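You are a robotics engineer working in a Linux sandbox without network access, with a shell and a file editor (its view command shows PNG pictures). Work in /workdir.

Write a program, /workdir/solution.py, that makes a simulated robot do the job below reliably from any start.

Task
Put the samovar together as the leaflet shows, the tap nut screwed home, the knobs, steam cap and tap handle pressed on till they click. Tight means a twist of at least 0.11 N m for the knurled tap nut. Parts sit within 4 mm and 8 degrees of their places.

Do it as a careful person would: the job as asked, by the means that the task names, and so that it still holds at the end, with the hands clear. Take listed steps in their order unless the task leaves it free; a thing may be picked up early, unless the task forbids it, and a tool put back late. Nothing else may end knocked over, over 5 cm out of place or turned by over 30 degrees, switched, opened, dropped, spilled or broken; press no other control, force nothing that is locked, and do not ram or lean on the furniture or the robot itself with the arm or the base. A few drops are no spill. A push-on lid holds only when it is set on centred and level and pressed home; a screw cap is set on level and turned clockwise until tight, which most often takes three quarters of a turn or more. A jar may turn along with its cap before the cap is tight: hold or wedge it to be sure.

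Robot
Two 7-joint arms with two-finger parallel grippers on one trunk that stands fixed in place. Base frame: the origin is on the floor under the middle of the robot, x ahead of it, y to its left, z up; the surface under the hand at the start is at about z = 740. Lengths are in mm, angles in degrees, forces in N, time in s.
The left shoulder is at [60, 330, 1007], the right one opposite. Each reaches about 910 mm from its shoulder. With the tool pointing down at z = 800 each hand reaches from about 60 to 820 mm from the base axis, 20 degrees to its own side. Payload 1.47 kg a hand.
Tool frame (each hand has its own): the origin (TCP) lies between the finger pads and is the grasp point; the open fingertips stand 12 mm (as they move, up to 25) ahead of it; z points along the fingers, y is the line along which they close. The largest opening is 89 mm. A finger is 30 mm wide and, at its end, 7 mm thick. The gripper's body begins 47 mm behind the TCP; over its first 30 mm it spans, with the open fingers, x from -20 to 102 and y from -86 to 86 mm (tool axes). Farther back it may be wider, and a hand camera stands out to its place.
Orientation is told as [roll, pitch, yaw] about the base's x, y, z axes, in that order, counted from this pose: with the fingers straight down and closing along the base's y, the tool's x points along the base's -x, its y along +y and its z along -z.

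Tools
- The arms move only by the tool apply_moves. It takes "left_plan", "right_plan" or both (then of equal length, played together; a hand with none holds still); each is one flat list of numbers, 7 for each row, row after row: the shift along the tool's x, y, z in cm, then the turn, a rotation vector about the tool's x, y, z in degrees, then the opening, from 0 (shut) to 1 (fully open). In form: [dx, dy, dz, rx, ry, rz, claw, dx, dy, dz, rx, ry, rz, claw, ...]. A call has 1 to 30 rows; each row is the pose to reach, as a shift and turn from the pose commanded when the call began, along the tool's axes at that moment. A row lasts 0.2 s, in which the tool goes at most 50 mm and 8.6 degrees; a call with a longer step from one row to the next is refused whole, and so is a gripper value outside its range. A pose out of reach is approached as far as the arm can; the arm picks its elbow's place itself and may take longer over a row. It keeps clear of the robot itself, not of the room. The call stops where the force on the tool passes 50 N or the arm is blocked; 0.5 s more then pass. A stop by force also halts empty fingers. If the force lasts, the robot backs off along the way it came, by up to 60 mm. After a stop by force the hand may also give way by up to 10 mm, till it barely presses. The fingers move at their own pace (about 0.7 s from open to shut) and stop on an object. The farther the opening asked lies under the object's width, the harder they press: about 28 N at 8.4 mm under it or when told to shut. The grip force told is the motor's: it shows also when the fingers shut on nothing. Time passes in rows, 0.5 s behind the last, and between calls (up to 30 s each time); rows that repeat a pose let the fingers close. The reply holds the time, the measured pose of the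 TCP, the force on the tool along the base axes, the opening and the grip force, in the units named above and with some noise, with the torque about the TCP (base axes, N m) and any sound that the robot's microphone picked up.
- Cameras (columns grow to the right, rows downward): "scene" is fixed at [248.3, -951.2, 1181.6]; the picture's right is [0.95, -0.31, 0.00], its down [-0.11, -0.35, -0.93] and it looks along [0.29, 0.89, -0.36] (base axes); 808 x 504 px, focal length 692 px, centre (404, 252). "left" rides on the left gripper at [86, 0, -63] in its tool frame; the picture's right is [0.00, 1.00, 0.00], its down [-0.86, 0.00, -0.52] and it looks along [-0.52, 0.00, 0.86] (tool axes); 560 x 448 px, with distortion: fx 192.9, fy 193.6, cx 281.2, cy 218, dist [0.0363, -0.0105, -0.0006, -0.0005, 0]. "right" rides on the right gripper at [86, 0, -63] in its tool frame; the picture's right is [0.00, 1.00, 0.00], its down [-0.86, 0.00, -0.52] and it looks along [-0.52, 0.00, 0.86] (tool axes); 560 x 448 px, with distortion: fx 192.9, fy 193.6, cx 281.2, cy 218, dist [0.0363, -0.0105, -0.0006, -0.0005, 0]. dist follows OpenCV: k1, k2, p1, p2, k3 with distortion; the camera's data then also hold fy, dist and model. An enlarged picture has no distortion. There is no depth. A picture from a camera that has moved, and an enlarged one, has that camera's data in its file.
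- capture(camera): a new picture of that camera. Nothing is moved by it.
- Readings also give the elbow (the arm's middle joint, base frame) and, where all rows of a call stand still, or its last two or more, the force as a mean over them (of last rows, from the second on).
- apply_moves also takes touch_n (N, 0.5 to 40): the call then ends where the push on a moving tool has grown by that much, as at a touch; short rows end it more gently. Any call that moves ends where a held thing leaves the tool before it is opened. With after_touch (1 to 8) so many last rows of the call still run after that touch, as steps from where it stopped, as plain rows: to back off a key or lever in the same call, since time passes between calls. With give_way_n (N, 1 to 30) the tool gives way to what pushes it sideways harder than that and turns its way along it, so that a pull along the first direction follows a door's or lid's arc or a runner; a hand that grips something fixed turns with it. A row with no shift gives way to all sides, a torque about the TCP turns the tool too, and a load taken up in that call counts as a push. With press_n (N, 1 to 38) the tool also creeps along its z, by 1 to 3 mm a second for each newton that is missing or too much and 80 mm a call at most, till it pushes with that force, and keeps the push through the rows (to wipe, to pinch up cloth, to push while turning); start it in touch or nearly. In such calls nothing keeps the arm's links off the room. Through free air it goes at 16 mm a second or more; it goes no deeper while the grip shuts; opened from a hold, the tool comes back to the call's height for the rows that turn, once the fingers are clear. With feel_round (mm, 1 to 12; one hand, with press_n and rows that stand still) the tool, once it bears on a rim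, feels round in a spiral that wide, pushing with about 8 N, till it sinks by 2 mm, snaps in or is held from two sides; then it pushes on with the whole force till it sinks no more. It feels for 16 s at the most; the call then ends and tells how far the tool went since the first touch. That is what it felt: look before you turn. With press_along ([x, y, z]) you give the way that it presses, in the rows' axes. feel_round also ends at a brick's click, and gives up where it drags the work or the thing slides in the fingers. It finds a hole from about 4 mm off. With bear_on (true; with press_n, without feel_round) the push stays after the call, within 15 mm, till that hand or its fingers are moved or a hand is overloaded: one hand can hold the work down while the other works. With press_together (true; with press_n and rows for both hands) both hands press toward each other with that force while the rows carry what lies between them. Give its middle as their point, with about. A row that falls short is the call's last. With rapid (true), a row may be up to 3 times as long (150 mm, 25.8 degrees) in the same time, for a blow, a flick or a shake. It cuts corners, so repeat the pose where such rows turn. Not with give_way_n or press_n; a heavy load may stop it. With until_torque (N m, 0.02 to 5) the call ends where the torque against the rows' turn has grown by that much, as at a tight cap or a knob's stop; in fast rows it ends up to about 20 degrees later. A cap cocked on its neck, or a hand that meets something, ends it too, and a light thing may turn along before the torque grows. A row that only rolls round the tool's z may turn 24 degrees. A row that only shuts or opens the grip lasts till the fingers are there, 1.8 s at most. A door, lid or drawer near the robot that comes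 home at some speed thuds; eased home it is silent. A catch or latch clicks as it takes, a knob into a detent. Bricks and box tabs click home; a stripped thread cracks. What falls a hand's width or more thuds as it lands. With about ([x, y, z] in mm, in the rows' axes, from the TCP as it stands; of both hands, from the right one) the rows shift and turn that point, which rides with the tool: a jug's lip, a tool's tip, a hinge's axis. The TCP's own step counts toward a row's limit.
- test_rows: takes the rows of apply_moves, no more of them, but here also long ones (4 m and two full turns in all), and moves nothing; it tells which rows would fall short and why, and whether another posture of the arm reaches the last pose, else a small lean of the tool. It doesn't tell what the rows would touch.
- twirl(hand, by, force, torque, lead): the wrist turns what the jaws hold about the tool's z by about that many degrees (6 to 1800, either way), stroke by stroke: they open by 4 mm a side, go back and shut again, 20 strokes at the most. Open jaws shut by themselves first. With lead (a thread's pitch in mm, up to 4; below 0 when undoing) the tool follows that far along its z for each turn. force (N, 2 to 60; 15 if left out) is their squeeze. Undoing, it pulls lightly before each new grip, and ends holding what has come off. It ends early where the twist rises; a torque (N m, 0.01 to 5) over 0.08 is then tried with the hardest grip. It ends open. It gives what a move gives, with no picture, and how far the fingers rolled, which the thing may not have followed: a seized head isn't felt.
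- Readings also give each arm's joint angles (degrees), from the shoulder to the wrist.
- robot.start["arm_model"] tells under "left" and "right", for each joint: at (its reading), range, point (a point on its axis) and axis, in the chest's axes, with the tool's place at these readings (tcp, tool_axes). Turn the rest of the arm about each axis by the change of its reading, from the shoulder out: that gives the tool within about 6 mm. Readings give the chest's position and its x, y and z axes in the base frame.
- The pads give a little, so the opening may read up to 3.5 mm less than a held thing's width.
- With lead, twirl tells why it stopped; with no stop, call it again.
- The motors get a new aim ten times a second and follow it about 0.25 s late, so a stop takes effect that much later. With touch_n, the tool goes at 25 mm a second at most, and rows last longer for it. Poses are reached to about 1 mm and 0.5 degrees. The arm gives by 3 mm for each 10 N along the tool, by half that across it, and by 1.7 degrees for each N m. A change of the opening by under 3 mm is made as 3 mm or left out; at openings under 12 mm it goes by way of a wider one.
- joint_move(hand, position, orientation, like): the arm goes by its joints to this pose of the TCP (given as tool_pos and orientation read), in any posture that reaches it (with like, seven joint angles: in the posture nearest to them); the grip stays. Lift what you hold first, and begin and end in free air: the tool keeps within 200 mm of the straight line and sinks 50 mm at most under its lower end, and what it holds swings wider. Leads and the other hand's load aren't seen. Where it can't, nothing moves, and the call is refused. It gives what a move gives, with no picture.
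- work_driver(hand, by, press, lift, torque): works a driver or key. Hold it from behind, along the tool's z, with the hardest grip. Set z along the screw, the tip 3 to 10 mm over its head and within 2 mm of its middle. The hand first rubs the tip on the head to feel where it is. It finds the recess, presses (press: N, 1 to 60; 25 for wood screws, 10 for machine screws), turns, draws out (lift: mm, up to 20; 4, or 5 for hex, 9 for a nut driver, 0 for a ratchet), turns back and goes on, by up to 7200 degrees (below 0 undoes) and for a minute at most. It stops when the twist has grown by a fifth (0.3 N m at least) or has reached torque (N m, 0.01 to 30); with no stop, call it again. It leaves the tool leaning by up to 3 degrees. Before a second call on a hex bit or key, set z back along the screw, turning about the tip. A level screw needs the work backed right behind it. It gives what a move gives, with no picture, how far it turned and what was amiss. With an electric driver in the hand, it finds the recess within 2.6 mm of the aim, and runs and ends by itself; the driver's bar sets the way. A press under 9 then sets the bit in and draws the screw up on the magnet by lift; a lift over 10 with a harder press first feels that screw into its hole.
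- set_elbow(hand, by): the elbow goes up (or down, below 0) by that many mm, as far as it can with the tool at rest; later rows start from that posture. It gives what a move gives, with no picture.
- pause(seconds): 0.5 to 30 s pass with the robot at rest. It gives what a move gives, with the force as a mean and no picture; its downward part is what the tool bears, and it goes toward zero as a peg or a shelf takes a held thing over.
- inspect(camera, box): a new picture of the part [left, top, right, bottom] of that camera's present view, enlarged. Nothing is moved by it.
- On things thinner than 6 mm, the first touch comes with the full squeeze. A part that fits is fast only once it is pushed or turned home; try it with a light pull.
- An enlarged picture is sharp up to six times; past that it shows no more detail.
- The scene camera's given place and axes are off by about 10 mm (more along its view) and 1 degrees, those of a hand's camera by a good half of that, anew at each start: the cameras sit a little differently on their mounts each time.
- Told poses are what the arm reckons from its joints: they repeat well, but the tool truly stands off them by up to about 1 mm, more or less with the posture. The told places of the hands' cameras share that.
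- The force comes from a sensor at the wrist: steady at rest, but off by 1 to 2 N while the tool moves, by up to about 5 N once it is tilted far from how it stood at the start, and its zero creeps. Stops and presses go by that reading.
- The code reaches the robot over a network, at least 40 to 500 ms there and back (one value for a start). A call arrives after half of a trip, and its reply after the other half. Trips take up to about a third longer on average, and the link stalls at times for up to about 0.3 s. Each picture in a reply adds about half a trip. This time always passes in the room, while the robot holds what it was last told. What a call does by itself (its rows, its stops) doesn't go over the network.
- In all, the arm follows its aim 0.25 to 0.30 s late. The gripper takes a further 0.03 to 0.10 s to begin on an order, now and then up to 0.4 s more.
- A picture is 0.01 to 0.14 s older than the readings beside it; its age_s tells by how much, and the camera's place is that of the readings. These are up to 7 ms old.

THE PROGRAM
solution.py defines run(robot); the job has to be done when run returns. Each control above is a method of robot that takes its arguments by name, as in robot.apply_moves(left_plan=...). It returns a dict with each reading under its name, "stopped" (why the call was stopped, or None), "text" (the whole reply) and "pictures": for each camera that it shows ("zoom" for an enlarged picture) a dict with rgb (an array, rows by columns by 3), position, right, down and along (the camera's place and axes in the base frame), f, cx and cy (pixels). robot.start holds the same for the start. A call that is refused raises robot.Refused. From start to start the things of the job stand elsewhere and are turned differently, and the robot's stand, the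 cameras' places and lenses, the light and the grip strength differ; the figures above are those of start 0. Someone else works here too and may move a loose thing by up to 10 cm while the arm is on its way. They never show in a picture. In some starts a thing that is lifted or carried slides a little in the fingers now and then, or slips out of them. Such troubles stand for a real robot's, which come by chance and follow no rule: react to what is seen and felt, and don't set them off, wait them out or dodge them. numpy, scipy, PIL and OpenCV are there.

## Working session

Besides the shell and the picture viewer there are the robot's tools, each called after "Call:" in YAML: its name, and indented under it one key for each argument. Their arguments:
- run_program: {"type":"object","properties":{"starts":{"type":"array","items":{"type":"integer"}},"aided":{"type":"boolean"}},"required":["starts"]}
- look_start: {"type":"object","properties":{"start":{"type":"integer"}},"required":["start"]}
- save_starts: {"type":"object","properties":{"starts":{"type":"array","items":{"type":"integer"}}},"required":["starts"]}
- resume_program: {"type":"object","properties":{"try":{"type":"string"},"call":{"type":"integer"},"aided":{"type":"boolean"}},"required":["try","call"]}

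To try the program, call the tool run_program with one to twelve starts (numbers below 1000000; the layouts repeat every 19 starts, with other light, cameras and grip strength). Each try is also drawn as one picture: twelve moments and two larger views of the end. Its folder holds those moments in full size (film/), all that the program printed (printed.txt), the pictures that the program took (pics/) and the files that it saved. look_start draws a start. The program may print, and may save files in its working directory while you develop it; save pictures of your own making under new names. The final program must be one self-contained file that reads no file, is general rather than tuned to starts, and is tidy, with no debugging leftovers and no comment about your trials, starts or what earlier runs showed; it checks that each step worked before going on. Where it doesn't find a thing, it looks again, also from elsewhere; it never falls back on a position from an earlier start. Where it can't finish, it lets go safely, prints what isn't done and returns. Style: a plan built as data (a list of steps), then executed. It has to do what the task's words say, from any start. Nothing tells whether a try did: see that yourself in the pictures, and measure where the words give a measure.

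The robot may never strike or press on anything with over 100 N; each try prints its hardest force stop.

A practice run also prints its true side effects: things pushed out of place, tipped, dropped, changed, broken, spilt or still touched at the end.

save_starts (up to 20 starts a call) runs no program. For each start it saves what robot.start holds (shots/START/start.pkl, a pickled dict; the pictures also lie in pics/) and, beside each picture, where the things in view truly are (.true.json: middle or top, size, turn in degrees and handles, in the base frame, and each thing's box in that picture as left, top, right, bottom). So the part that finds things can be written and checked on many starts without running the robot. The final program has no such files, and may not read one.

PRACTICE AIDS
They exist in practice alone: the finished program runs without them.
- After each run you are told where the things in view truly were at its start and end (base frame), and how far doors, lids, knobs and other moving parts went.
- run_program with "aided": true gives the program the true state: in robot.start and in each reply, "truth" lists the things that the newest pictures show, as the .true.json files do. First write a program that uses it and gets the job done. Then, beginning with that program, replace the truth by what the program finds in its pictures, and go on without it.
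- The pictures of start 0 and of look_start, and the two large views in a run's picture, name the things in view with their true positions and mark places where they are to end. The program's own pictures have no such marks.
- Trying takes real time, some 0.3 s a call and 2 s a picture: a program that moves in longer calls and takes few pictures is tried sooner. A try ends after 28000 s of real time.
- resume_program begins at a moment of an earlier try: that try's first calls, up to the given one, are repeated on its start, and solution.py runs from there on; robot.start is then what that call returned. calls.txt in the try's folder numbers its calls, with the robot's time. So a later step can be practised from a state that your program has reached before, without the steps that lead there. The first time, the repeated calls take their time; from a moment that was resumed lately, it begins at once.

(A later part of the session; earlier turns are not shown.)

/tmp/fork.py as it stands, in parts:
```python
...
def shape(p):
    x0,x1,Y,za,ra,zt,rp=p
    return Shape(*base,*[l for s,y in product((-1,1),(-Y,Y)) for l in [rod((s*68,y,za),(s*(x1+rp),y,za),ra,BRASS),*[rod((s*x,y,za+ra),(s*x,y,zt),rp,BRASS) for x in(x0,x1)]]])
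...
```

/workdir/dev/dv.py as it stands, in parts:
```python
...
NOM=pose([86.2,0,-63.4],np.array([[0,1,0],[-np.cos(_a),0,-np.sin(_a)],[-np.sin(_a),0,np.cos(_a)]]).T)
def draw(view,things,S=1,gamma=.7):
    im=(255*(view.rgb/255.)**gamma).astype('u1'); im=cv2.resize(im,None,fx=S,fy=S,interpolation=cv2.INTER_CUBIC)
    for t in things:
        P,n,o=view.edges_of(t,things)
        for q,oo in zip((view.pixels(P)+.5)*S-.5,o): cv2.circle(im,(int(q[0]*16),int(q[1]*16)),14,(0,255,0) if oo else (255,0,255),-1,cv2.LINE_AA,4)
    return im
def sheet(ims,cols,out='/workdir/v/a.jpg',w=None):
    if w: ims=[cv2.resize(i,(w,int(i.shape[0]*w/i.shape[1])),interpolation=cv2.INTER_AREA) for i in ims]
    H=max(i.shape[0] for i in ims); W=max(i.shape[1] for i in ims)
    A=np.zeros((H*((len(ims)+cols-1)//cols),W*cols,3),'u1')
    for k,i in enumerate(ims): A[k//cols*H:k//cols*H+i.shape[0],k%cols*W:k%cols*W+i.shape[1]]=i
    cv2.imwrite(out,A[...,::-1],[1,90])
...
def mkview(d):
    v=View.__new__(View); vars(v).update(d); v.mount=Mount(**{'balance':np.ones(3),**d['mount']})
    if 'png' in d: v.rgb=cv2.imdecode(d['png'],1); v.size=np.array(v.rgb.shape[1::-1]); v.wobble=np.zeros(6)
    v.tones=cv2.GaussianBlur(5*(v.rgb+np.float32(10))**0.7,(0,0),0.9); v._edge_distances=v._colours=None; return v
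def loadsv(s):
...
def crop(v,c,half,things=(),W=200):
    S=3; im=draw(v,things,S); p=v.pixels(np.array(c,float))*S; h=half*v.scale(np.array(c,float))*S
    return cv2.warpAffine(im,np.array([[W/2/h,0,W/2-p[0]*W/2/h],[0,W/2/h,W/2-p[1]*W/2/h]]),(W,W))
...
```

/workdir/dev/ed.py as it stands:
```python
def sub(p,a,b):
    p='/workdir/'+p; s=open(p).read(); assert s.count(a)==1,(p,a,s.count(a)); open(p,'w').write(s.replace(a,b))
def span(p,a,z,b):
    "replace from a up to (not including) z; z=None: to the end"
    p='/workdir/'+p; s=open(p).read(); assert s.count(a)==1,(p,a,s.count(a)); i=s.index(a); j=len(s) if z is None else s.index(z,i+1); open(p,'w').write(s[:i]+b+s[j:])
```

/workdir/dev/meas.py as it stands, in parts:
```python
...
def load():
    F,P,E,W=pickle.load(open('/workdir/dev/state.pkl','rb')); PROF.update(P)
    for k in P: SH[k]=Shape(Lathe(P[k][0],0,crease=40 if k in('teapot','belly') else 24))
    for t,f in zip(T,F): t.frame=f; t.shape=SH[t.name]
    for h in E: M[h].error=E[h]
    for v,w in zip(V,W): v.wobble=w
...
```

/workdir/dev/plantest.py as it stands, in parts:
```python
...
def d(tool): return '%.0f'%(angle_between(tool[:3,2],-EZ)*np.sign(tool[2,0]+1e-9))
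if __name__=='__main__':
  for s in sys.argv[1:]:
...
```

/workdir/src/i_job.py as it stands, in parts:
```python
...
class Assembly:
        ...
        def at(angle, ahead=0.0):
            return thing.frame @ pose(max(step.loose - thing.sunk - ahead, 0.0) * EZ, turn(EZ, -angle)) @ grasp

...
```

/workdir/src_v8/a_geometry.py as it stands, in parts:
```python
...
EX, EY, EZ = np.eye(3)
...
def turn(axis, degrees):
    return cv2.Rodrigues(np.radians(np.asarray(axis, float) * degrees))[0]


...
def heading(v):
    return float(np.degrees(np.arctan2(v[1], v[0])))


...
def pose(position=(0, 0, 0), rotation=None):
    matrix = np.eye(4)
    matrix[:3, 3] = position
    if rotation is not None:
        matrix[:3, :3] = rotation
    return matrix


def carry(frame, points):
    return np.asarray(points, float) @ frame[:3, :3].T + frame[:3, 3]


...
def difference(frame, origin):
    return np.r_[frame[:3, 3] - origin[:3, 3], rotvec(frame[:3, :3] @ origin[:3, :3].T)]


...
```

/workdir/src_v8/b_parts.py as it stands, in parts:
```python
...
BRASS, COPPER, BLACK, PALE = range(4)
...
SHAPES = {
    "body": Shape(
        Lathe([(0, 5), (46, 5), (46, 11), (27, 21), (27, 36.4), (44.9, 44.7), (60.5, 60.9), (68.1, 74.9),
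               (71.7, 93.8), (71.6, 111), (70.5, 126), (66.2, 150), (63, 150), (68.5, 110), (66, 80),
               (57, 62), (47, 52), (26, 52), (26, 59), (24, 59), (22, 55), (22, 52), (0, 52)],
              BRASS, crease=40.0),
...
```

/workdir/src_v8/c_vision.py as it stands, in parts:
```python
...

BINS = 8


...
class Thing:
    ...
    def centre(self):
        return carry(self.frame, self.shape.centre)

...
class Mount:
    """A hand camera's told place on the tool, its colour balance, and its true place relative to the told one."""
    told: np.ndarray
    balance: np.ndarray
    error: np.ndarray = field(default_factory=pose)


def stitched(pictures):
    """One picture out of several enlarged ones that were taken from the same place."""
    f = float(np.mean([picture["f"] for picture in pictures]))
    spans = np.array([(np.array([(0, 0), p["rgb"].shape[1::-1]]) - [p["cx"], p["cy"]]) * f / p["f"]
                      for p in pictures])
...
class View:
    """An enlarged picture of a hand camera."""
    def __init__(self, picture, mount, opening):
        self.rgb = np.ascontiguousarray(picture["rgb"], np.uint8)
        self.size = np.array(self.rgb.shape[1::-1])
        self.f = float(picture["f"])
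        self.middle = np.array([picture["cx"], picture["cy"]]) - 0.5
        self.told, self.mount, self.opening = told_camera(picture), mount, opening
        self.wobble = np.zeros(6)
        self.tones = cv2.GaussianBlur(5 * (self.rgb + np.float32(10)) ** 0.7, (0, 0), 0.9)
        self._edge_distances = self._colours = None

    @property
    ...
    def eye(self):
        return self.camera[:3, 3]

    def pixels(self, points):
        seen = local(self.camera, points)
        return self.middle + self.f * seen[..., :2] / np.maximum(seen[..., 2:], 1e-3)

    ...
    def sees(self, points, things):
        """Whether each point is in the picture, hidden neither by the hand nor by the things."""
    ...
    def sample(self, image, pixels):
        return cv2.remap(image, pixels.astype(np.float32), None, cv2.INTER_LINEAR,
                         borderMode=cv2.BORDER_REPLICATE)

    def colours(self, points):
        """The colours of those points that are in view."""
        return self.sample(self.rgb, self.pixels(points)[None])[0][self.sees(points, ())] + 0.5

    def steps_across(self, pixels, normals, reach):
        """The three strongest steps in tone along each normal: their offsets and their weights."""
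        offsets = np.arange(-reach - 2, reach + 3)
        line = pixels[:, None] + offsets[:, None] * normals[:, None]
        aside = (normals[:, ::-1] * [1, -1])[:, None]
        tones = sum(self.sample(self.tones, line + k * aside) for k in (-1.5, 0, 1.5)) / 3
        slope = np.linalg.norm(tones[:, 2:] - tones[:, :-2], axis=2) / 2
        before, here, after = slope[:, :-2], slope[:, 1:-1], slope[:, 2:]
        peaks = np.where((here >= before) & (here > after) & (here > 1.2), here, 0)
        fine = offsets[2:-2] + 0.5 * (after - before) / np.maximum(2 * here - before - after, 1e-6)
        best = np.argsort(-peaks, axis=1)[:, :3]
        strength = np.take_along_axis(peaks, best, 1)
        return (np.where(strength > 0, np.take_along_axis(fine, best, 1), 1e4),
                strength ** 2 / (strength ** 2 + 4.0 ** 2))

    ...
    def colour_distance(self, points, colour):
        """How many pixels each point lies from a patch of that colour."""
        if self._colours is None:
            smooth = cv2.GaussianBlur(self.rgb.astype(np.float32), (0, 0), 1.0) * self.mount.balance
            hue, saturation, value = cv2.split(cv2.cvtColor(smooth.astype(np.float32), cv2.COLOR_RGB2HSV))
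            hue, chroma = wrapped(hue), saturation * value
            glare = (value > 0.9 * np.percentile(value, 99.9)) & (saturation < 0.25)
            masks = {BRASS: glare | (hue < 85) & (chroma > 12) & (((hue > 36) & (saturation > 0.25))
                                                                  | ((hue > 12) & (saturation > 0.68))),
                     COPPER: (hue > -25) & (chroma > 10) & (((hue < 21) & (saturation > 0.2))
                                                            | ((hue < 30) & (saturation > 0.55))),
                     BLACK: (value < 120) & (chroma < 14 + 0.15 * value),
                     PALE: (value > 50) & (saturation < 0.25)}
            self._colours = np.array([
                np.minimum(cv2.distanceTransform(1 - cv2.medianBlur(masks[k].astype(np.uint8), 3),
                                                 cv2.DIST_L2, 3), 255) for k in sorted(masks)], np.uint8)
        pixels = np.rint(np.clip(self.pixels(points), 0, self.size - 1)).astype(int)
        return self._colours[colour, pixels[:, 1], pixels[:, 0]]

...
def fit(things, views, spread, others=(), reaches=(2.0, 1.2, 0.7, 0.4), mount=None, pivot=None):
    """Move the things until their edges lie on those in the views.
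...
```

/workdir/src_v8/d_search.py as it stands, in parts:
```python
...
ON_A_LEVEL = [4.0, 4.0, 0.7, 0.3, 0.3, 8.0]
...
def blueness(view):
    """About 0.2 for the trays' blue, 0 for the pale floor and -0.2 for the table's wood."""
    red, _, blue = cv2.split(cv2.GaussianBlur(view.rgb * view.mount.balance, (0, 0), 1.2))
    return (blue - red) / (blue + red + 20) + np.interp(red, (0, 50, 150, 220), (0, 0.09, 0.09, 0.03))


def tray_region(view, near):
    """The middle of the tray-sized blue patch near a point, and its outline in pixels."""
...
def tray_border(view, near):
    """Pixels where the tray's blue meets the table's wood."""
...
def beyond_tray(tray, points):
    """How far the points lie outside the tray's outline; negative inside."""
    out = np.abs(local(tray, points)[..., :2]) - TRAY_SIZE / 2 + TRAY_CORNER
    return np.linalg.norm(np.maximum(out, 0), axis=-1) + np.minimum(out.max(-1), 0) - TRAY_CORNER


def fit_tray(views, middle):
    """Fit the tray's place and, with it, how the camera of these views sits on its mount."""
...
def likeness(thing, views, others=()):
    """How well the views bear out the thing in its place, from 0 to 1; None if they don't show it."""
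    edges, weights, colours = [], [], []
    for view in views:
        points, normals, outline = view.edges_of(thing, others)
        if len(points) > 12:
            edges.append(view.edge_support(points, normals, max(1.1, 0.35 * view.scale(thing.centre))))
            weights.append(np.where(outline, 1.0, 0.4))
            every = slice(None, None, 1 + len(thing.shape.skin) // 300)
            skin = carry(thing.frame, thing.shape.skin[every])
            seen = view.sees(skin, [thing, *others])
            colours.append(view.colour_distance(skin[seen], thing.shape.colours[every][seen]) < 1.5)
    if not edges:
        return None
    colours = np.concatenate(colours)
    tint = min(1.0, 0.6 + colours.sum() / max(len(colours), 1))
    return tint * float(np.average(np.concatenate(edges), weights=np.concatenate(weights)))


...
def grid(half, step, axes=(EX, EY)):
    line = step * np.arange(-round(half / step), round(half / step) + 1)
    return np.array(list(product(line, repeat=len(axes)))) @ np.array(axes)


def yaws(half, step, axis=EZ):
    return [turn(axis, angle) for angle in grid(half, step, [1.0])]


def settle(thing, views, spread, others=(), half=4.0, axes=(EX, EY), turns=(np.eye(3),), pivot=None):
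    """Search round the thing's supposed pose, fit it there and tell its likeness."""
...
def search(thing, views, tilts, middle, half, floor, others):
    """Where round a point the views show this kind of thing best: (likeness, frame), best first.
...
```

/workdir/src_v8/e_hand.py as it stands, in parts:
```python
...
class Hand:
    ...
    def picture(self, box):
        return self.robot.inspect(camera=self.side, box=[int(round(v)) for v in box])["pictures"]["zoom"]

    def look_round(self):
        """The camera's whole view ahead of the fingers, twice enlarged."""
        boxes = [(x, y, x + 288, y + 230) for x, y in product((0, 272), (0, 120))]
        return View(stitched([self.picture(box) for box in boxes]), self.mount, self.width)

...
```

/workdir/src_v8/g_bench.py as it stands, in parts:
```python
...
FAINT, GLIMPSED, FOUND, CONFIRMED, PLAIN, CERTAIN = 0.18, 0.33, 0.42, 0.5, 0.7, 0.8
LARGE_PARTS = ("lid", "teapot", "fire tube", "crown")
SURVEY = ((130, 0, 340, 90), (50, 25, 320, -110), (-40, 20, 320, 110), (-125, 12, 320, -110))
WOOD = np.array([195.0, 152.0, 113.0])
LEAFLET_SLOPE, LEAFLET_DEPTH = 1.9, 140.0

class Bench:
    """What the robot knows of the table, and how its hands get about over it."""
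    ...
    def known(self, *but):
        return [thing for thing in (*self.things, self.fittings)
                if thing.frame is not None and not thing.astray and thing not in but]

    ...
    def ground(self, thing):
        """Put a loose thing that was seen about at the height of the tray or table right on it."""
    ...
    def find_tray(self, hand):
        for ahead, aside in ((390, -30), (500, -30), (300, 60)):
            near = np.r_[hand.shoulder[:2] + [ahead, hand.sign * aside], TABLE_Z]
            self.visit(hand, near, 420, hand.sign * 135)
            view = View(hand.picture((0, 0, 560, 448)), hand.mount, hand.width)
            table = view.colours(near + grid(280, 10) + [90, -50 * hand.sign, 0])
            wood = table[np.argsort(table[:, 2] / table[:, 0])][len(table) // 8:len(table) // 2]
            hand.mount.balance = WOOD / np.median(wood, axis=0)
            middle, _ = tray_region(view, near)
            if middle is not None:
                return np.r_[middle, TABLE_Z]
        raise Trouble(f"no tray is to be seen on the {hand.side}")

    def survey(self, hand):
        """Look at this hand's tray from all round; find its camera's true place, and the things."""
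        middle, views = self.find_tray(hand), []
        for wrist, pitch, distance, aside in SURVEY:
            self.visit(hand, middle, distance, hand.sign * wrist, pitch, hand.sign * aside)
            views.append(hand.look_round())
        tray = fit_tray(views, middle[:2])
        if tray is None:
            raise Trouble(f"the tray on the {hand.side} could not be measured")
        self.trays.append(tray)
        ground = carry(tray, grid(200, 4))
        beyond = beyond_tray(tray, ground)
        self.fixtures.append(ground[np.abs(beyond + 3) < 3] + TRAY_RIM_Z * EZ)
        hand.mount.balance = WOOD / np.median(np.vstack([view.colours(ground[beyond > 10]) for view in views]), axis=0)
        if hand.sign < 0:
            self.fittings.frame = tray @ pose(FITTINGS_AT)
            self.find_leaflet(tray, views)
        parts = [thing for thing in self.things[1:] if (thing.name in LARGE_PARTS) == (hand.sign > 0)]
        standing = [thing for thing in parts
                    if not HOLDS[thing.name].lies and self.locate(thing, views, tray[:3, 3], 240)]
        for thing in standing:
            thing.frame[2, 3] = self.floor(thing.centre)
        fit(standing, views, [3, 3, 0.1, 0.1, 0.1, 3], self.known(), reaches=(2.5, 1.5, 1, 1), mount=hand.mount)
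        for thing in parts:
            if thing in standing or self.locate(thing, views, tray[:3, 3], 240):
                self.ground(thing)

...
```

```bash
cd /workdir; export OMP_NUM_THREADS=1; cat > dev/cl.py <<'EOF'
exec(open('/workdir/dev/dv.py').read())
def cpics(d):
    fs=sorted(glob.glob(f'/workdir/runs/{d}/pics/*_zoom.json'),key=lambda f:int(f.split('/')[-1].split('_')[0]))
    calls=[int(l.split()[0]) for l in open(f'/workdir/runs/{d}/calls.txt') if 'inspect' in l]
    return dict(zip(calls,fs))
def cpic(f):
    p=json.load(open(f)); p['rgb']=cv2.imread(f[:-4]+'png')[...,::-1]; return p
def csurvey(d,side=0):
    "views of the tray survey of a clean run"
    Z=list(cpics(d).values())[17*side:17*side+17]; m=Mount(NOM,np.ones(3))
    v0=View(cpic(Z[0]),m,88.8); near=np.array([450,300*(1-2*side),740.])
    table=v0.colours(near+grid(280,10)+[90,-50*(1-2*side),0]); wood=table[np.argsort(table[:,2]/table[:,0])][len(table)//8:len(table)//2]
    m.balance=WOOD/np.median(wood,axis=0); mid,_=tray_region(v0,near)
    V=[View(stitched([cpic(f) for f in Z[1+4*i:5+4*i]]),m,88.8) for i in range(4)]
    tray=fit_tray(V,mid); ground=carry(tray,grid(200,4)); beyond=beyond_tray(tray,ground)
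    m.balance=WOOD/np.median(np.vstack([v.colours(ground[beyond>10]) for v in V]),axis=0)
    return V,tray,m
EOF
cat > t.py <<'EOF'
exec(open('/workdir/dev/cl.py').read())
V,tray,m=csurvey('032_start224'); print(tray[:3,3],m.balance,difference(m.error,pose()))
floor=lambda p: 740+4*(beyond_tray(tray,p)<0)
others=[]
for n in ('lid','fire tube','teapot','crown'):
    t=Thing(n,SHAPES[n]); r=search(t,V,[np.eye(3)],tray[:3,3],240,floor,others); print(n,[(round(s,2),f[:3,3].round(),round(heading(f[:3,0]))) for s,f in r[:3]])
    if r and r[0][0]>FOUND: others.append(t.at(r[0][1]))
tp=Thing('teapot',SHAPES['teapot'],pose([507,388,744],turn(EZ,-93)))
ims=[draw(v,others,1) for v in V]
sheet(ims,2,w=800)
for v in V:
    sk=carry(tp.frame,tp.shape.skin); s=v.sees(sk,[tp]); c=v.colours(sk[s])*m.balance; print(np.median(c,0),(v.colour_distance(sk[s],PALE)<1.5).mean())
print(settle(tp,V,ON_A_LEVEL,others,half=6,turns=yaws(10,2)),tp.frame[:3,3])
EOF
python3 t.py
```

```text
[421.15 349.32 740.  ] [0.77 0.6  0.51] [  2.85 -10.56   7.82  -0.68  -0.32  -0.81]
lid [(0.67, array([360., 426., 740.]), 55), (np.float64(0.15), array([338., 250., 744.]), -119), (np.float64(0.09), array([573., 526., 739.]), -4)]
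fire tube [(0.56, array([538., 254., 743.]), 2), (0.55, array([538., 254., 743.]), -1), (0.28, array([577., 218., 741.]), -10)]
teapot [(np.float64(0.14), array([514., 405., 744.]), -85), (np.float64(0.13), array([330., 266., 744.]), -123), (np.float64(0.11), array([364., 389., 743.]), 0)]
crown [(0.53, array([332., 251., 744.]), -1), (0.18, array([479.,  66., 740.]), 0), (np.float64(0.12), array([647., 546., 740.]), 2)]
[194.23 151.4  129.4 ] 0.22006472491909385
[194.23 151.4  129.91] 0.20121951219512196
[194.23 151.4  129.91] 0.21951219512195122
[194.23 151.4  129.91] 0.22741433021806853
0.3520692338967027 [507.8  390.83 743.24]
```

View /workdir/v/a.jpg

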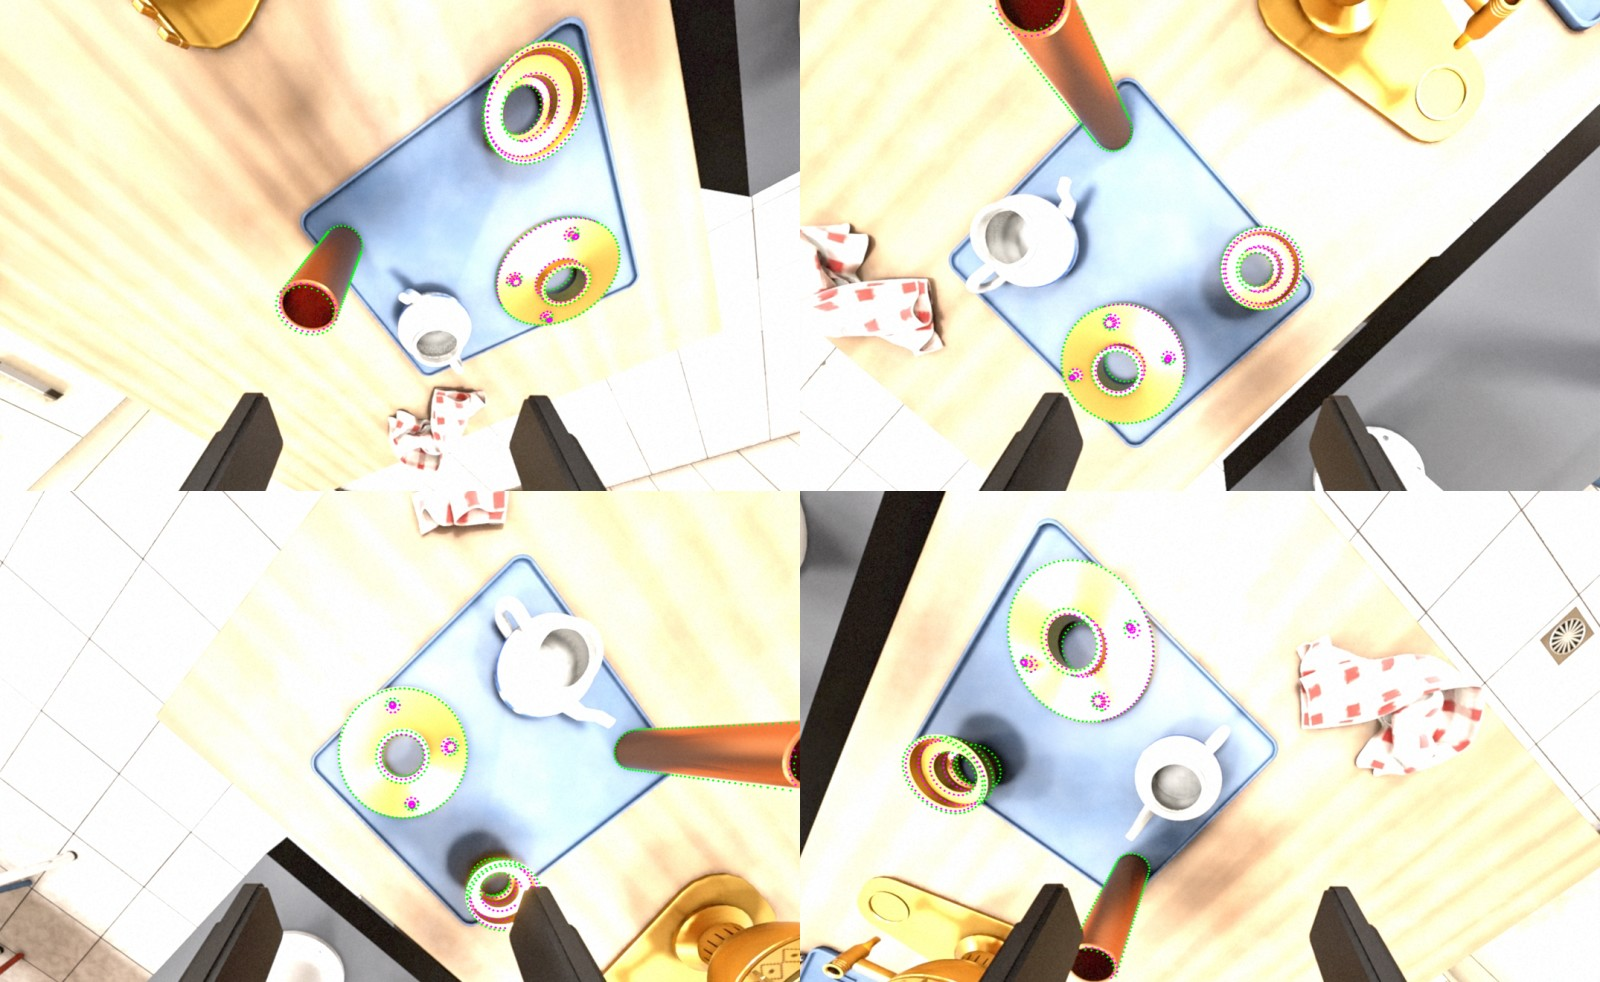

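```bash
cd /workdir; export OMP_NUM_THREADS=1; cat > t.py <<'EOF'
exec(open('/workdir/dev/cl.py').read())
import os
for d in sorted(glob.glob('runs/027_*')+glob.glob('runs/032_*')):
    d=d[5:]; Z=list(cpics(d).values()); out=[]
    for side in (0,1):
        p=cpic(Z[17*side]); v=View(p,Mount(NOM,np.ones(3)),88.8); near=np.array([450,300*(1-2*side),740.])
        table=v.colours(near+grid(280,10)+[90,-50*(1-2*side),0]); wood=table[np.argsort(table[:,2]/table[:,0])][len(table)//8:len(table)//2]
        out+=[np.median(wood,0).round(),'clip %.2f'%(wood.max(1)>248).mean(),'max',np.percentile(p['rgb'].reshape(-1,3),99.8,axis=0)]
    print(d,*out)
EOF
python3 t.py
```

```text
027_start212 [174. 136. 100.] clip 0.04 max [255. 255. 250.] [198. 166. 130.] clip 0.00 max [255. 255. 255.]
027_start213 [146. 108.  72.] clip 0.00 max [243. 241. 230.] [202. 146.  98.] clip 0.21 max [255. 255. 255.]
027_start214 [132.  96.  64.] clip 0.00 max [238. 242. 245.] [158. 114.  80.] clip 0.00 max [255. 255. 255.]
027_start215 [180. 138. 102.] clip 0.01 max [255. 252. 236.] [206. 170. 132.] clip 0.03 max [255. 255. 255.]
027_start216 [200. 142.  92.] clip 0.04 max [255. 255. 237.] [228. 176. 114.] clip 0.22 max [255. 255. 249.]
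027_start217 [182. 144. 102.] clip 0.01 max [251. 250. 239.] [210. 170. 122.] clip 0.00 max [255. 255. 255.]
027_start218 [150. 116.  84.] clip 0.00 max [230. 234. 225.] [216. 178. 138.] clip 0.00 max [255. 255. 255.]
027_start219 [198. 156. 110.] clip 0.06 max [255. 255. 255.] [178. 152. 118.] clip 0.00 max [223. 233. 239.]
027_start220 [208. 168. 124.] clip 0.01 max [255. 255. 255.] [208. 174. 132.] clip 0.01 max [255. 255. 255.]
027_start221 [204. 158. 110.] clip 0.02 max [255. 255. 255.] [178. 136.  98.] clip 0.00 max [229. 221. 217.]
027_start222 [196. 144.  98.] clip 0.03 max [255. 255. 255.] [190. 150. 104.] clip 0.00 max [243. 240. 232.]
027_start223 [182. 142. 100.] clip 0.00 max [242. 235. 226.] [188. 152. 114.] clip 0.00 max [241. 239. 241.]
032_start224 [254. 232. 170.] clip 0.94 max [255. 255. 255.] [174. 134.  96.] clip 0.00 max [244. 236. 228.]
032_start225 [170. 132. 100.] clip 0.01 max [253. 254. 248.] [190. 136. 100.] clip 0.00 max [255. 231. 220.]
032_start226 [192. 146.  96.] clip 0.02 max [255. 255. 234.] [188. 152. 104.] clip 0.00 max [244. 235. 224.]
032_start227 [196. 150. 106.] clip 0.01 max [255. 252. 242.] [204. 174. 136.] clip 0.03 max [255. 255. 255.]
032_start228 [198. 162. 122.] clip 0.01 max [252. 255. 254.] [176. 138. 104.] clip 0.00 max [234. 231. 230.]
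032_start229 [216. 168. 120.] clip 0.02 max [255. 255. 255.] [224. 180. 136.] clip 0.05 max [255. 255. 255.]
032_start230 [204. 160. 108.] clip 0.11 max [255. 255. 255.] [214. 178. 132.] clip 0.00 max [255. 255. 255.]
032_start231 [212. 174. 132.] clip 0.08 max [255. 255. 255.] [198. 160. 122.] clip 0.00 max [253. 249. 247.]
032_start232 [188. 148. 110.] clip 0.01 max [250. 239. 225.] [172. 138. 106.] clip 0.00 max [225. 223. 221.]
032_start233 [174. 134.  96.] clip 0.00 max [236. 230. 229.] [186. 144. 102.] clip 0.00 max [255. 248. 243.]
032_start234 [178. 140. 102.] clip 0.00 max [244. 235. 219.] [212. 174. 134.] clip 0.05 max [255. 255. 255.]
032_start235 [186. 144. 104.] clip 0.00 max [251. 250. 240.] [222. 182. 138.] clip 0.05 max [255. 255. 255.]
```

```bash
cd /workdir; export OMP_NUM_THREADS=1; cat dev/ed.py; python3 - <<'EOF'
exec(open('/workdir/dev/ed.py').read())
sub('src/c_vision.py','''            glare = (value > 0.9 * np.percentile(value, 99.9)) & (saturation < 0.25)
''','''            burnt = self.rgb.min(2) > BURNT
            glare = burnt | (value > 0.9 * np.percentile(value, 99.9)) & (saturation < 0.25)
''')
sub('src/c_vision.py',"PALE: (value > 50) & (saturation < 0.25)}","PALE: burnt | (value > 50) & (saturation < 0.25)}")
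sub('src/c_vision.py',"BINS = 8\n","BINS, BURNT = 8, 240\n")
EOF
cat > t.py <<'EOF'
exec(open('/workdir/dev/cl.py').read())
V,tray,m=csurvey('032_start224'); print(tray[:3,3],m.balance,difference(m.error,pose()))
floor=lambda p: 740+4*(beyond_tray(tray,p)<0)
ground=carry(tray,grid(200,4)); beyond=beyond_tray(tray,ground)
W=np.vstack([v.colours(ground[beyond>10]) for v in V]); ok=W[W.max(1)<BURNT]; print(len(ok)/len(W),np.median(W,0),np.median(ok,0),np.median(ok/ok[:,2:],0))
others=[]
for n in ('lid','fire tube','teapot','crown'):
    t=Thing(n,SHAPES[n]); r=search(t,V,[np.eye(3)],tray[:3,3],240,floor,others); print(n,[(round(s,2),f[:3,3].round(),round(heading(f[:3,0]))) for s,f in r[:3]])
    if r and r[0][0]>FOUND: others.append(t.at(r[0][1]))
for t in others: t.frame[2,3]=744
fit(others,V,[3,3,.1,.1,.1,3],others,reaches=(2.5,1.5,1,1),mount=m); print(difference(m.error,pose()))
o=[t for t in others if t.name!='teapot']
t=Thing('teapot',SHAPES['teapot']); r=search(t,V,[np.eye(3)],tray[:3,3],240,floor,o); print([(round(s,2),f[:3,3].round(),round(heading(f[:3,0]))) for s,f in r[:3]])
print([(t.name,likeness(t,V,others)) for t in others])
tp=t.at(r[0][1])
sheet([crop(v,tp.centre,90,[tp],400) for v in V],4)
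EOF
python3 t.py
```

```text
def sub(p,a,b):
    p='/workdir/'+p; s=open(p).read(); assert s.count(a)==1,(p,a,s.count(a)); open(p,'w').write(s.replace(a,b))
def span(p,a,z,b):
    "replace from a up to (not including) z; z=None: to the end"
    p='/workdir/'+p; s=open(p).read(); assert s.count(a)==1,(p,a,s.count(a)); i=s.index(a); j=len(s) if z is None else s.index(z,i+1); open(p,'w').write(s[:i]+b+s[j:])
[421.15 349.32 740.  ] [0.77 0.6  0.51] [  2.85 -10.56   7.82  -0.68  -0.32  -0.81]
0.10612727392132397 [254.5 254.5 220.5] [207.5 111.   73.5] [2.03 1.42 1.  ]
lid [(0.67, array([360., 426., 740.]), 55), (0.18, array([338., 250., 744.]), -119), (0.14, array([536., 406., 744.]), 2)]
fire tube [(0.56, array([538., 254., 743.]), 2), (0.55, array([538., 254., 743.]), -1), (0.28, array([577., 218., 741.]), -10)]
teapot [(0.45, array([508., 391., 743.]), -93), (0.45, array([508., 391., 743.]), -93), (0.19, array([339., 250., 744.]), -5)]
crown [(0.53, array([332., 251., 744.]), -1), (0.22, array([655., 574., 740.]), 0), (0.2, array([647., 546., 740.]), 2)]
[ 2.38 -7.43  5.09 -0.4  -0.35 -0.51]
[(0.53, array([508., 389., 745.]), -93), (0.53, array([508., 389., 745.]), -93), (0.14, array([571., 549., 740.]), -2)]
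[('lid', 0.7240131707816256), ('fire tube', 0.786423434449755), ('teapot', 0.5139665756794354), ('crown', 0.683757821251354)]
```

View /workdir/v/a.jpg

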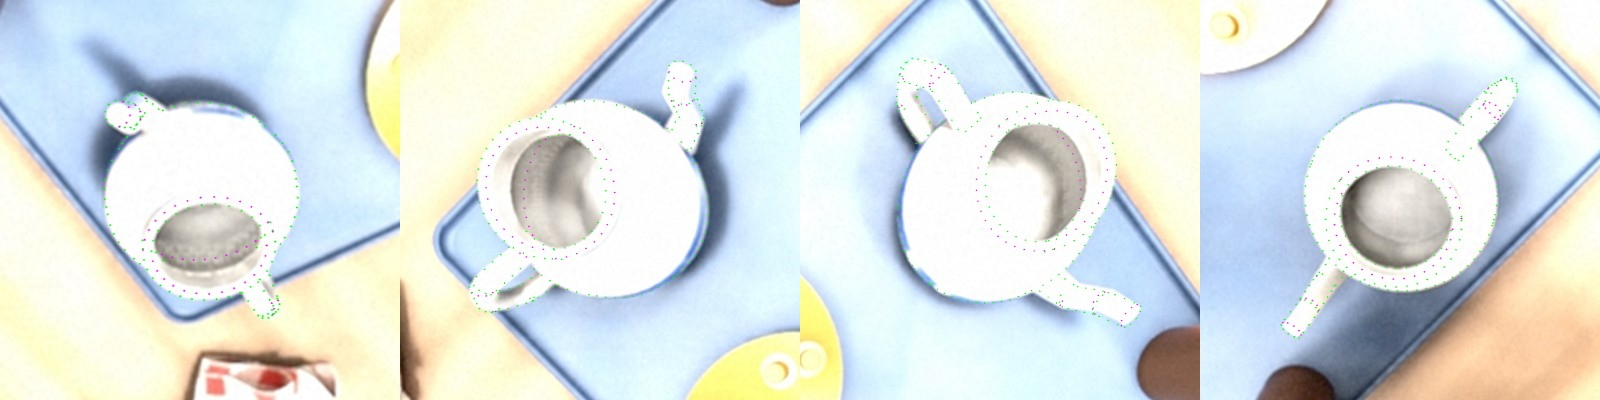

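```bash
cd /workdir; export OMP_NUM_THREADS=1; python3 - <<'EOF'
exec(open('/workdir/dev/ed.py').read())
sub('src/c_vision.py',"BINS, BURNT = 8, 240\n","BINS, BURNT = 8, 240\nWOOD = np.array([195.0, 152.0, 113.0])\n")
sub('src/g_bench.py',"WOOD = np.array([195.0, 152.0, 113.0])\n","")
sub('src/c_vision.py','''    error: np.ndarray = field(default_factory=pose)
''','''    error: np.ndarray = field(default_factory=pose)

    def balance_by(self, wood):
        """Take the balance from colours of the table; a channel that is burnt out there follows the others."""
        tone = np.median(wood, axis=0)
        self.balance = np.where(tone > BURNT, (WOOD / tone).min(), WOOD / tone)
''')
sub('src/c_vision.py','''        self._edge_distances = self._colours = None
''','''        self.burnt = cv2.blur(self.rgb, (3, 3)).min(2) > BURNT
        self._edge_distances = self._colours = None
''')
sub('src/c_vision.py','''    def steps_across(''','''    def balanced(self, blur):
        """The picture as in the usual light; red and green that are burnt out on the table are made up from blue."""
        raw = cv2.GaussianBlur(self.rgb.astype(np.float32), (0, 0), blur)
        rgb = raw * self.mount.balance
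        washed = (raw > BURNT) & (rgb[..., 2:] < 1.3 * WOOD[2]) & ~self.burnt[..., None]
        return np.where(washed, np.maximum(rgb, rgb[..., 2:] * WOOD / WOOD[2]), rgb).astype(np.float32)

    def burnt_at(self, points):
        """Whether the picture is plain white all round each point."""
        around = self.pixels(points)[:, None] + [(-2, -2), (-2, 2), (2, -2), (2, 2)]
        return self.sample(self.burnt.view(np.uint8), around).all(1)

    def steps_across(''')
span('src/c_vision.py',"            smooth = cv2.GaussianBlur(self.rgb.astype","            hue, chroma","            hue, saturation, value = cv2.split(cv2.cvtColor(self.balanced(1.0), cv2.COLOR_RGB2HSV))\n")
sub('src/c_vision.py',"            burnt = self.rgb.min(2) > BURNT\n            glare = burnt |","            glare = self.burnt |")
sub('src/c_vision.py',"PALE: burnt |","PALE: self.burnt |")
sub('src/d_search.py',"cv2.split(cv2.GaussianBlur(view.rgb * view.mount.balance, (0, 0), 1.2))","cv2.split(view.balanced(1.2))")
sub('src/d_search.py',"            weights.append(np.where(outline, 1.0, 0.4))\n","            weights.append(np.where(outline, 1.0, 0.4) * np.where(view.burnt_at(points), 0.3, 1.0))\n")
sub('src/g_bench.py',"hand.mount.balance = WOOD / np.median(wood, axis=0)\n","hand.mount.balance_by(wood)\n")
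sub('src/g_bench.py',"hand.mount.balance = WOOD / np.median(np.vstack([view.colours(ground[beyond > 10]) for view in views]), axis=0)","hand.mount.balance_by(np.vstack([view.colours(ground[beyond > 10]) for view in views]))")
sub('dev/dv.py',"    v.tones=cv2","    v.burnt=cv2.blur(v.rgb,(3,3)).min(2)>BURNT; v.tones=cv2")
EOF
cat > dev/expo.py <<'EOF'
# expo.py run:side:gain ... : offline survey on the pictures of a clean run, with the exposure changed
exec(open('/workdir/dev/cl.py').read())
ST=pickle.load(open(glob.glob('/workdir/runs/026_start15*/rec.pkl')[0],'rb'))[0]
def fake(d,gain):
    class R: Refused=ValueError; start=ST
    b=Bench(R); Z=list(cpics(d).values()); b.visit=lambda *a:None
    def pic(f):
        p=cpic(f); p['rgb']=np.clip(p['rgb']*gain,0,255).astype('u1'); return p
    for k,h in enumerate(b.hands):
        it=iter(Z[17*k:17*k+17]); h.picture=lambda box,it=it: pic(next(it))
    return b
if __name__=='__main__':
  for a in sys.argv[1:]:
    d,side,gain=a.split(':'); b=fake(d,float(gain)); h=b.hands[int(side)]; V=[]; lr=h.look_round; h.look_round=lambda:(V.append(lr()),V[-1])[1]
    try: b.survey(h)
    except Exception as e: print(a,'EXC',repr(e)); continue
    print(a,'bal',h.mount.balance,'tray',b.trays[0][:2,3],'mount',difference(h.mount.error,pose()),'leaflet',[(len(f),f.min(0).round(),f.max(0).round()) for f in b.fixtures[3:]])
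    print('   ',*[f"{t.name} "+('MISSING' if t.frame is None else '%.2f@%d,%d'%(likeness(t,V,b.known()),*t.centre[:2]))+';' for t in b.things[1:] if (t.name in LARGE_PARTS)==(side=='0')],flush=True)
    sheet([draw(v,b.known(),1,1) for v in V],2,out=f'/workdir/v/e_{d[-3:]}_{side}_{gain}.jpg',w=800)
EOF
(python3 dev/expo.py 032_start224:0:1 032_start228:0:1 032_start228:0:1.9 032_start232:0:1.7 027_start214:0:0.6 032_start235:1:1.5 > /tmp/e1.txt 2>&1 &) ; python3 dev/expo.py 032_start228:1:1 032_start228:1:2.0 032_start232:1:1.7 027_start214:1:0.6; sleep 5; cat /tmp/e1.txt
```

```text
032_start228:1:1 bal [0.97 0.92 0.88] tray [ 512.03 -275.66] mount [-2.82 -7.39  0.03 -0.21 -0.02  0.02] leaflet [(1978, array([ 678., -635.,  751.]), array([ 882., -125., 1002.]))]
    basket 0.68@635,-355; strainer 0.84@630,-274; drip bowl 0.71@543,-230; grip 0.76@416,-235; grip 0.68@402,-180; teapot lid 0.79@396,-329; tap cone 0.65@510,-292; tap handle 0.76@483,-336; tap nut 0.88@478,-230; knob 0.78@428,-397; knob 0.82@337,-327; steam cap 0.91@532,-357;
032_start228:1:2.0 bal [nan nan nan] tray [ 283.66 -268.54] mount [ 0.  0.  0.  0. -0. -0.] leaflet []
    basket MISSING; strainer MISSING; drip bowl MISSING; grip MISSING; grip MISSING; teapot lid 0.42@546,-237; tap cone MISSING; tap handle MISSING; tap nut MISSING; knob MISSING; knob MISSING; steam cap MISSING;
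032_start232:1:1.7 bal [0.62 0.65 0.62] tray [ 411.32 -375.01] mount [-3.23 -0.3  -2.79  0.    0.55 -0.12] leaflet [(1978, array([ 614., -566.,  751.]), array([1217.,  -54., 1002.]))]
    basket 0.65@505,-285; strainer 0.80@525,-361; drip bowl 0.69@435,-341; grip 0.66@284,-314; grip 0.66@285,-402; teapot lid 0.82@505,-460; tap cone 0.72@429,-484; tap handle 0.78@333,-419; tap nut 0.81@317,-495; knob 0.85@372,-346; knob 0.81@381,-279; steam cap 0.92@403,-417;
027_start214:1:0.6 bal [1.54 1.56 1.65] tray [ 411.08 -224.43] mount [-8.85 -2.66  0.23 -0.61  0.41  0.11] leaflet [(2116, array([ 642., -412.,  751.]), array([1050.,  134., 1002.]))]
    basket 0.63@504,-114; strainer 0.83@505,-219; drip bowl 0.75@442,-179; grip 0.72@315,-184; grip 0.69@315,-129; teapot lid 0.85@485,-312; tap cone 0.76@347,-238; tap handle 0.67@361,-310; tap nut 0.85@295,-345; knob 0.86@380,-184; knob 0.73@274,-233; steam cap 0.89@421,-259;
032_start224:0:1 bal [0.51 0.51 0.51] tray [421.26 349.68] mount [ 2.22 -7.49  5.78 -0.38 -0.35 -0.4 ] leaflet []
    teapot 0.60@508,389; fire tube 0.75@536,252; lid 0.75@360,426; crown 0.68@330,253;
032_start228:0:1 bal [0.96 0.87 0.82] tray [509.04 338.78] mount [-6.91 -3.51  4.26 -0.2  -0.12 -0.  ] leaflet []
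    teapot 0.66@623,399; fire tube 0.84@557,254; lid 0.84@447,395; crown 0.76@405,245;
032_start228:0:1.9 EXC StopIteration()
032_start232:0:1.7 EXC Trouble('the tray on the left could not be measured')
027_start214:0:0.6 bal [1.9  1.89 1.97] tray [410.44 385.73] mount [ 0.08 -0.71 15.48  0.15  0.39 -0.06] leaflet []
    teapot 0.65@511,457; fire tube 0.77@433,296; lid 0.85@347,440; crown 0.77@348,305;
032_start235:1:1.5 bal [0.56 0.56 0.56] tray [ 459.57 -325.64] mount [ 1.47  5.87  1.95 -0.01 -0.21  0.48] leaflet [(2622, array([ 624., -686.,  751.]), array([1195.,   -9., 1002.]))]
    basket 0.68@554,-235; strainer 0.83@553,-320; drip bowl 0.75@477,-416; grip 0.78@364,-230; grip 0.79@464,-355; teapot lid 0.81@573,-414; tap cone 0.66@500,-277; tap handle 0.76@353,-436; tap nut 0.81@342,-386; knob 0.86@404,-390; knob 0.84@285,-383; steam cap 0.94@349,-323;
numpy/_core/fromnumeric.py:3860: RuntimeWarning: Mean of empty slice.
  return _methods._mean(a, axis=axis, dtype=dtype,
numpy/_core/_methods.py:136: RuntimeWarning: invalid value encountered in divide
  ret = um.true_divide(
```

```bash
cd /workdir; export OMP_NUM_THREADS=1; cat > t.py <<'EOF'
__name__='x'
exec(open('/workdir/dev/expo.py').read())
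ims=[]
for d,side,gain in (('032_start232',0,1.7),('032_start228',0,1.9),('032_start224',0,1)):
    b=fake(d,gain); h=b.hands[side]; Z=list(cpics(d).values())
    view=View(h.picture(0),h.mount,88.8); near=np.r_[h.shoulder[:2]+[390,-30*h.sign],740]
    table = view.colours(near + grid(280, 10) + [90, -50 * h.sign, 0]); wood = table[np.argsort(table[:, 2] / table[:, 0])][len(table) // 8:len(table) // 2]; h.mount.balance_by(wood); print(np.median(wood,0),h.mount.balance)
    for v in (view,h.look_round()):
        B=blueness(v); im=v.rgb.copy()
        for p in tray_border(v,near): cv2.circle(im,tuple(map(int,p)),1,(255,0,0),-1)
        ims+=[im,cv2.applyColorMap(np.clip((B+.25)*510,0,255).astype('u1'),cv2.COLORMAP_TURBO)[...,::-1]]
sheet(ims,4,w=400)
EOF
python3 t.py
```

```text
[255.5 248.5 184.5] [0.61 0.61 0.61]
[255.5 255.5 226. ] [0.5 0.5 0.5]
[254.5 231.5 169.5] [0.66 0.66 0.67]
```

View /workdir/v/a.jpg

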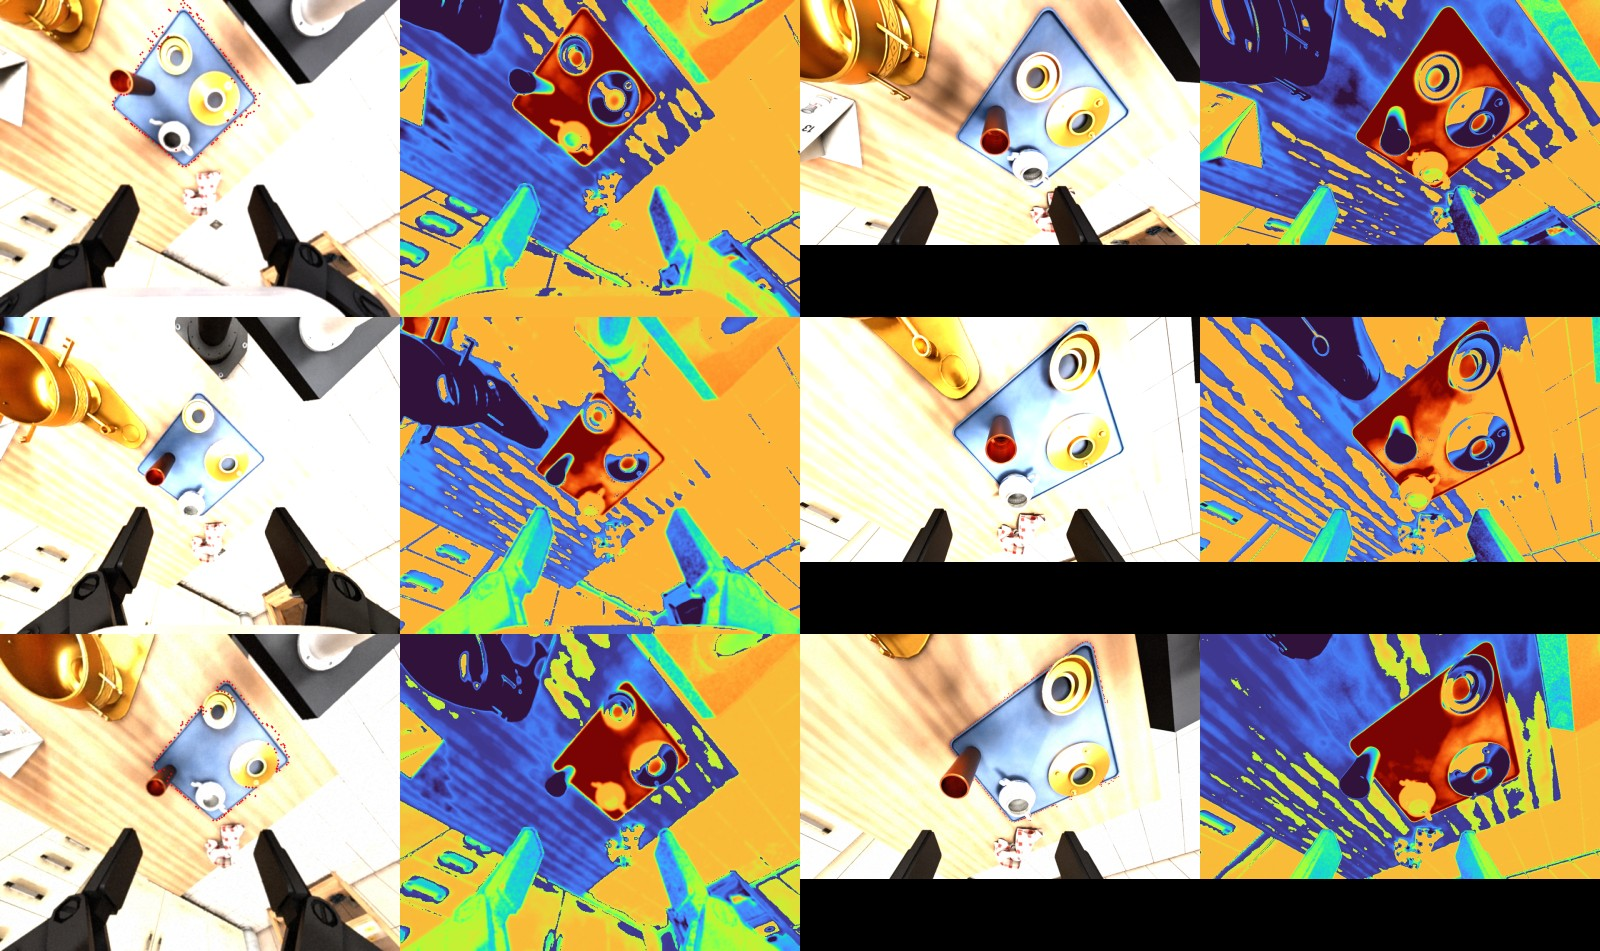

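```bash
cd /workdir; export OMP_NUM_THREADS=1; python3 - <<'EOF'
exec(open('/workdir/dev/ed.py').read())
sub('src/d_search.py','''and -0.2 for the table's wood."""''','''and -0.2 for the table's wood and what is burnt out."""''')
sub('src/d_search.py','''    return (blue - red) / (blue + red + 20) + np.interp(red, (0, 50, 150, 220), (0, 0.09, 0.09, 0.03))
''','''    lean = (blue - red) / (blue + red + 20) + np.interp(red, (0, 50, 150, 220), (0, 0.09, 0.09, 0.03))
    return np.where(view.burnt, -0.2, lean)
''')
EOF
(python3 dev/expo.py 032_start224:0:1  032_start228:0:1.9 032_start232:0:1.7 032_start229:0:1 032_start231:0:1 027_start220:0:1 027_start216:0:1.7 > /tmp/e1.txt 2>&1 &) ; python3 dev/expo.py  032_start228:1:2.0 032_start235:1:1 027_start216:1:1 032_start229:1:1.6 2>&1; sleep 20; cat /tmp/e1.txt
```

```text
032_start228:1:2.0 bal [0.45 0.45 0.45] tray [ 516.81 -276.57] mount [-0.19 -7.45  0.56 -0.3   0.28 -1.05] leaflet [(1978, array([ 705., -632.,  751.]), array([ 908., -119., 1002.])), (1173, array([ 907., -214.,  751.]), array([1340.,   90., 1002.]))]
    basket 0.44@641,-352; strainer 0.55@633,-272; drip bowl 0.49@543,-230; grip 0.55@419,-237; grip 0.46@403,-182; teapot lid 0.48@400,-332; tap cone MISSING; tap handle 0.43@481,-338; tap nut 0.46@481,-230; knob 0.48@434,-399; knob 0.47@493,-331; steam cap 0.49@537,-357;
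032_start235:1:1 bal [0.93 0.87 0.85] tray [ 459.35 -325.43] mount [ 1.37  6.16  1.17  0.01 -0.19  0.49] leaflet [(2139, array([ 623., -687.,  751.]), array([1333., -136., 1002.]))]
    basket 0.69@554,-235; strainer 0.85@554,-320; drip bowl 0.79@477,-416; grip 0.77@364,-230; grip 0.78@464,-355; teapot lid 0.83@573,-414; tap cone 0.71@500,-277; tap handle 0.71@352,-437; tap nut 0.87@341,-386; knob 0.86@404,-390; knob 0.84@284,-383; steam cap 0.94@349,-323;
027_start216:1:1 bal [0.79 0.79 0.88] tray [ 460.62 -324.63] mount [-4.55 -3.89 -0.63 -0.25 -0.29  0.65] leaflet [(2461, array([ 624., -686.,  751.]), array([1269.,  -51., 1002.]))]
    basket 0.72@555,-234; strainer 0.84@555,-319; drip bowl 0.81@478,-415; grip 0.78@466,-354; grip 0.73@365,-229; teapot lid 0.82@574,-413; tap cone 0.72@501,-276; tap handle 0.73@353,-436; tap nut 0.85@343,-385; knob 0.85@405,-389; knob 0.81@286,-382; steam cap 0.92@350,-322;
032_start229:1:1.6 bal [0.53 0.53 0.53] tray [ 409.57 -325.09] mount [ 1.36  1.36 -0.63  0.21 -0.26  0.26] leaflet [(2139, array([ 623., -536.,  751.]), array([1144.,   16., 1002.]))]
    basket 0.74@486,-213; strainer 0.85@503,-319; drip bowl 0.63@441,-279; grip 0.81@423,-349; grip 0.71@244,-461; teapot lid 0.85@515,-391; tap cone 0.70@345,-334; tap handle 0.76@408,-422; tap nut 0.89@336,-406; knob 0.84@305,-328; knob 0.76@249,-278; steam cap 0.94@427,-384;
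032_start224:0:1 bal [0.51 0.51 0.51] tray [421.27 349.39] mount [ 2.33 -7.26  5.13 -0.37 -0.34 -0.51] leaflet []
    teapot 0.59@508,389; fire tube 0.77@536,252; lid 0.75@360,426; crown 0.70@330,252;
032_start228:0:1.9 bal [0.44 0.44 0.44] tray [509.03 338.84] mount [-6.8  -4.06  4.61 -0.29 -0.15  0.02] leaflet []
    teapot 0.57@623,399; fire tube 0.79@557,254; lid 0.72@447,395; crown 0.69@406,245;
032_start232:0:1.7 bal [0.5 0.5 0.5] tray [426.93 232.25] mount [ 4.43 -0.81  2.2  -0.22  0.51  0.01] leaflet []
    teapot 0.57@514,271; fire tube 0.71@461,136; lid 0.71@368,291; crown 0.66@359,157;
032_start229:0:1 bal [0.73 0.75 0.73] tray [430.19 283.98] mount [-6.06 -3.9   1.59 -0.28 -0.34 -0.28] leaflet []
    teapot 0.65@512,333; fire tube 0.82@528,203; lid 0.82@365,335; crown 0.79@400,202;
032_start231:0:1 bal [0.85 0.76 0.7 ] tray [519.44 338.31] mount [-1.26  1.95  4.78  0.62 -0.01 -0.15] leaflet []
    teapot 0.68@623,413; fire tube 0.87@555,232; lid 0.85@459,395; crown 0.81@456,238;
027_start220:0:1 bal [0.94 0.87 0.84] tray [561.01 285.3 ] mount [ 0.66  4.04 -5.55 -0.52 -0.16 -0.26] leaflet []
    teapot 0.69@665,340; fire tube 0.87@610,196; lid 0.86@498,340; crown 0.80@449,182;
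027_start216:0:1.7 bal [0.59 0.59 0.63] tray [491.78 291.19] mount [ 1.63  0.85 -5.42 -0.02 -0.01 -0.03] leaflet []
    teapot 0.62@573,340; fire tube 0.79@574,211; lid 0.80@426,341; crown 0.76@383,198;
```

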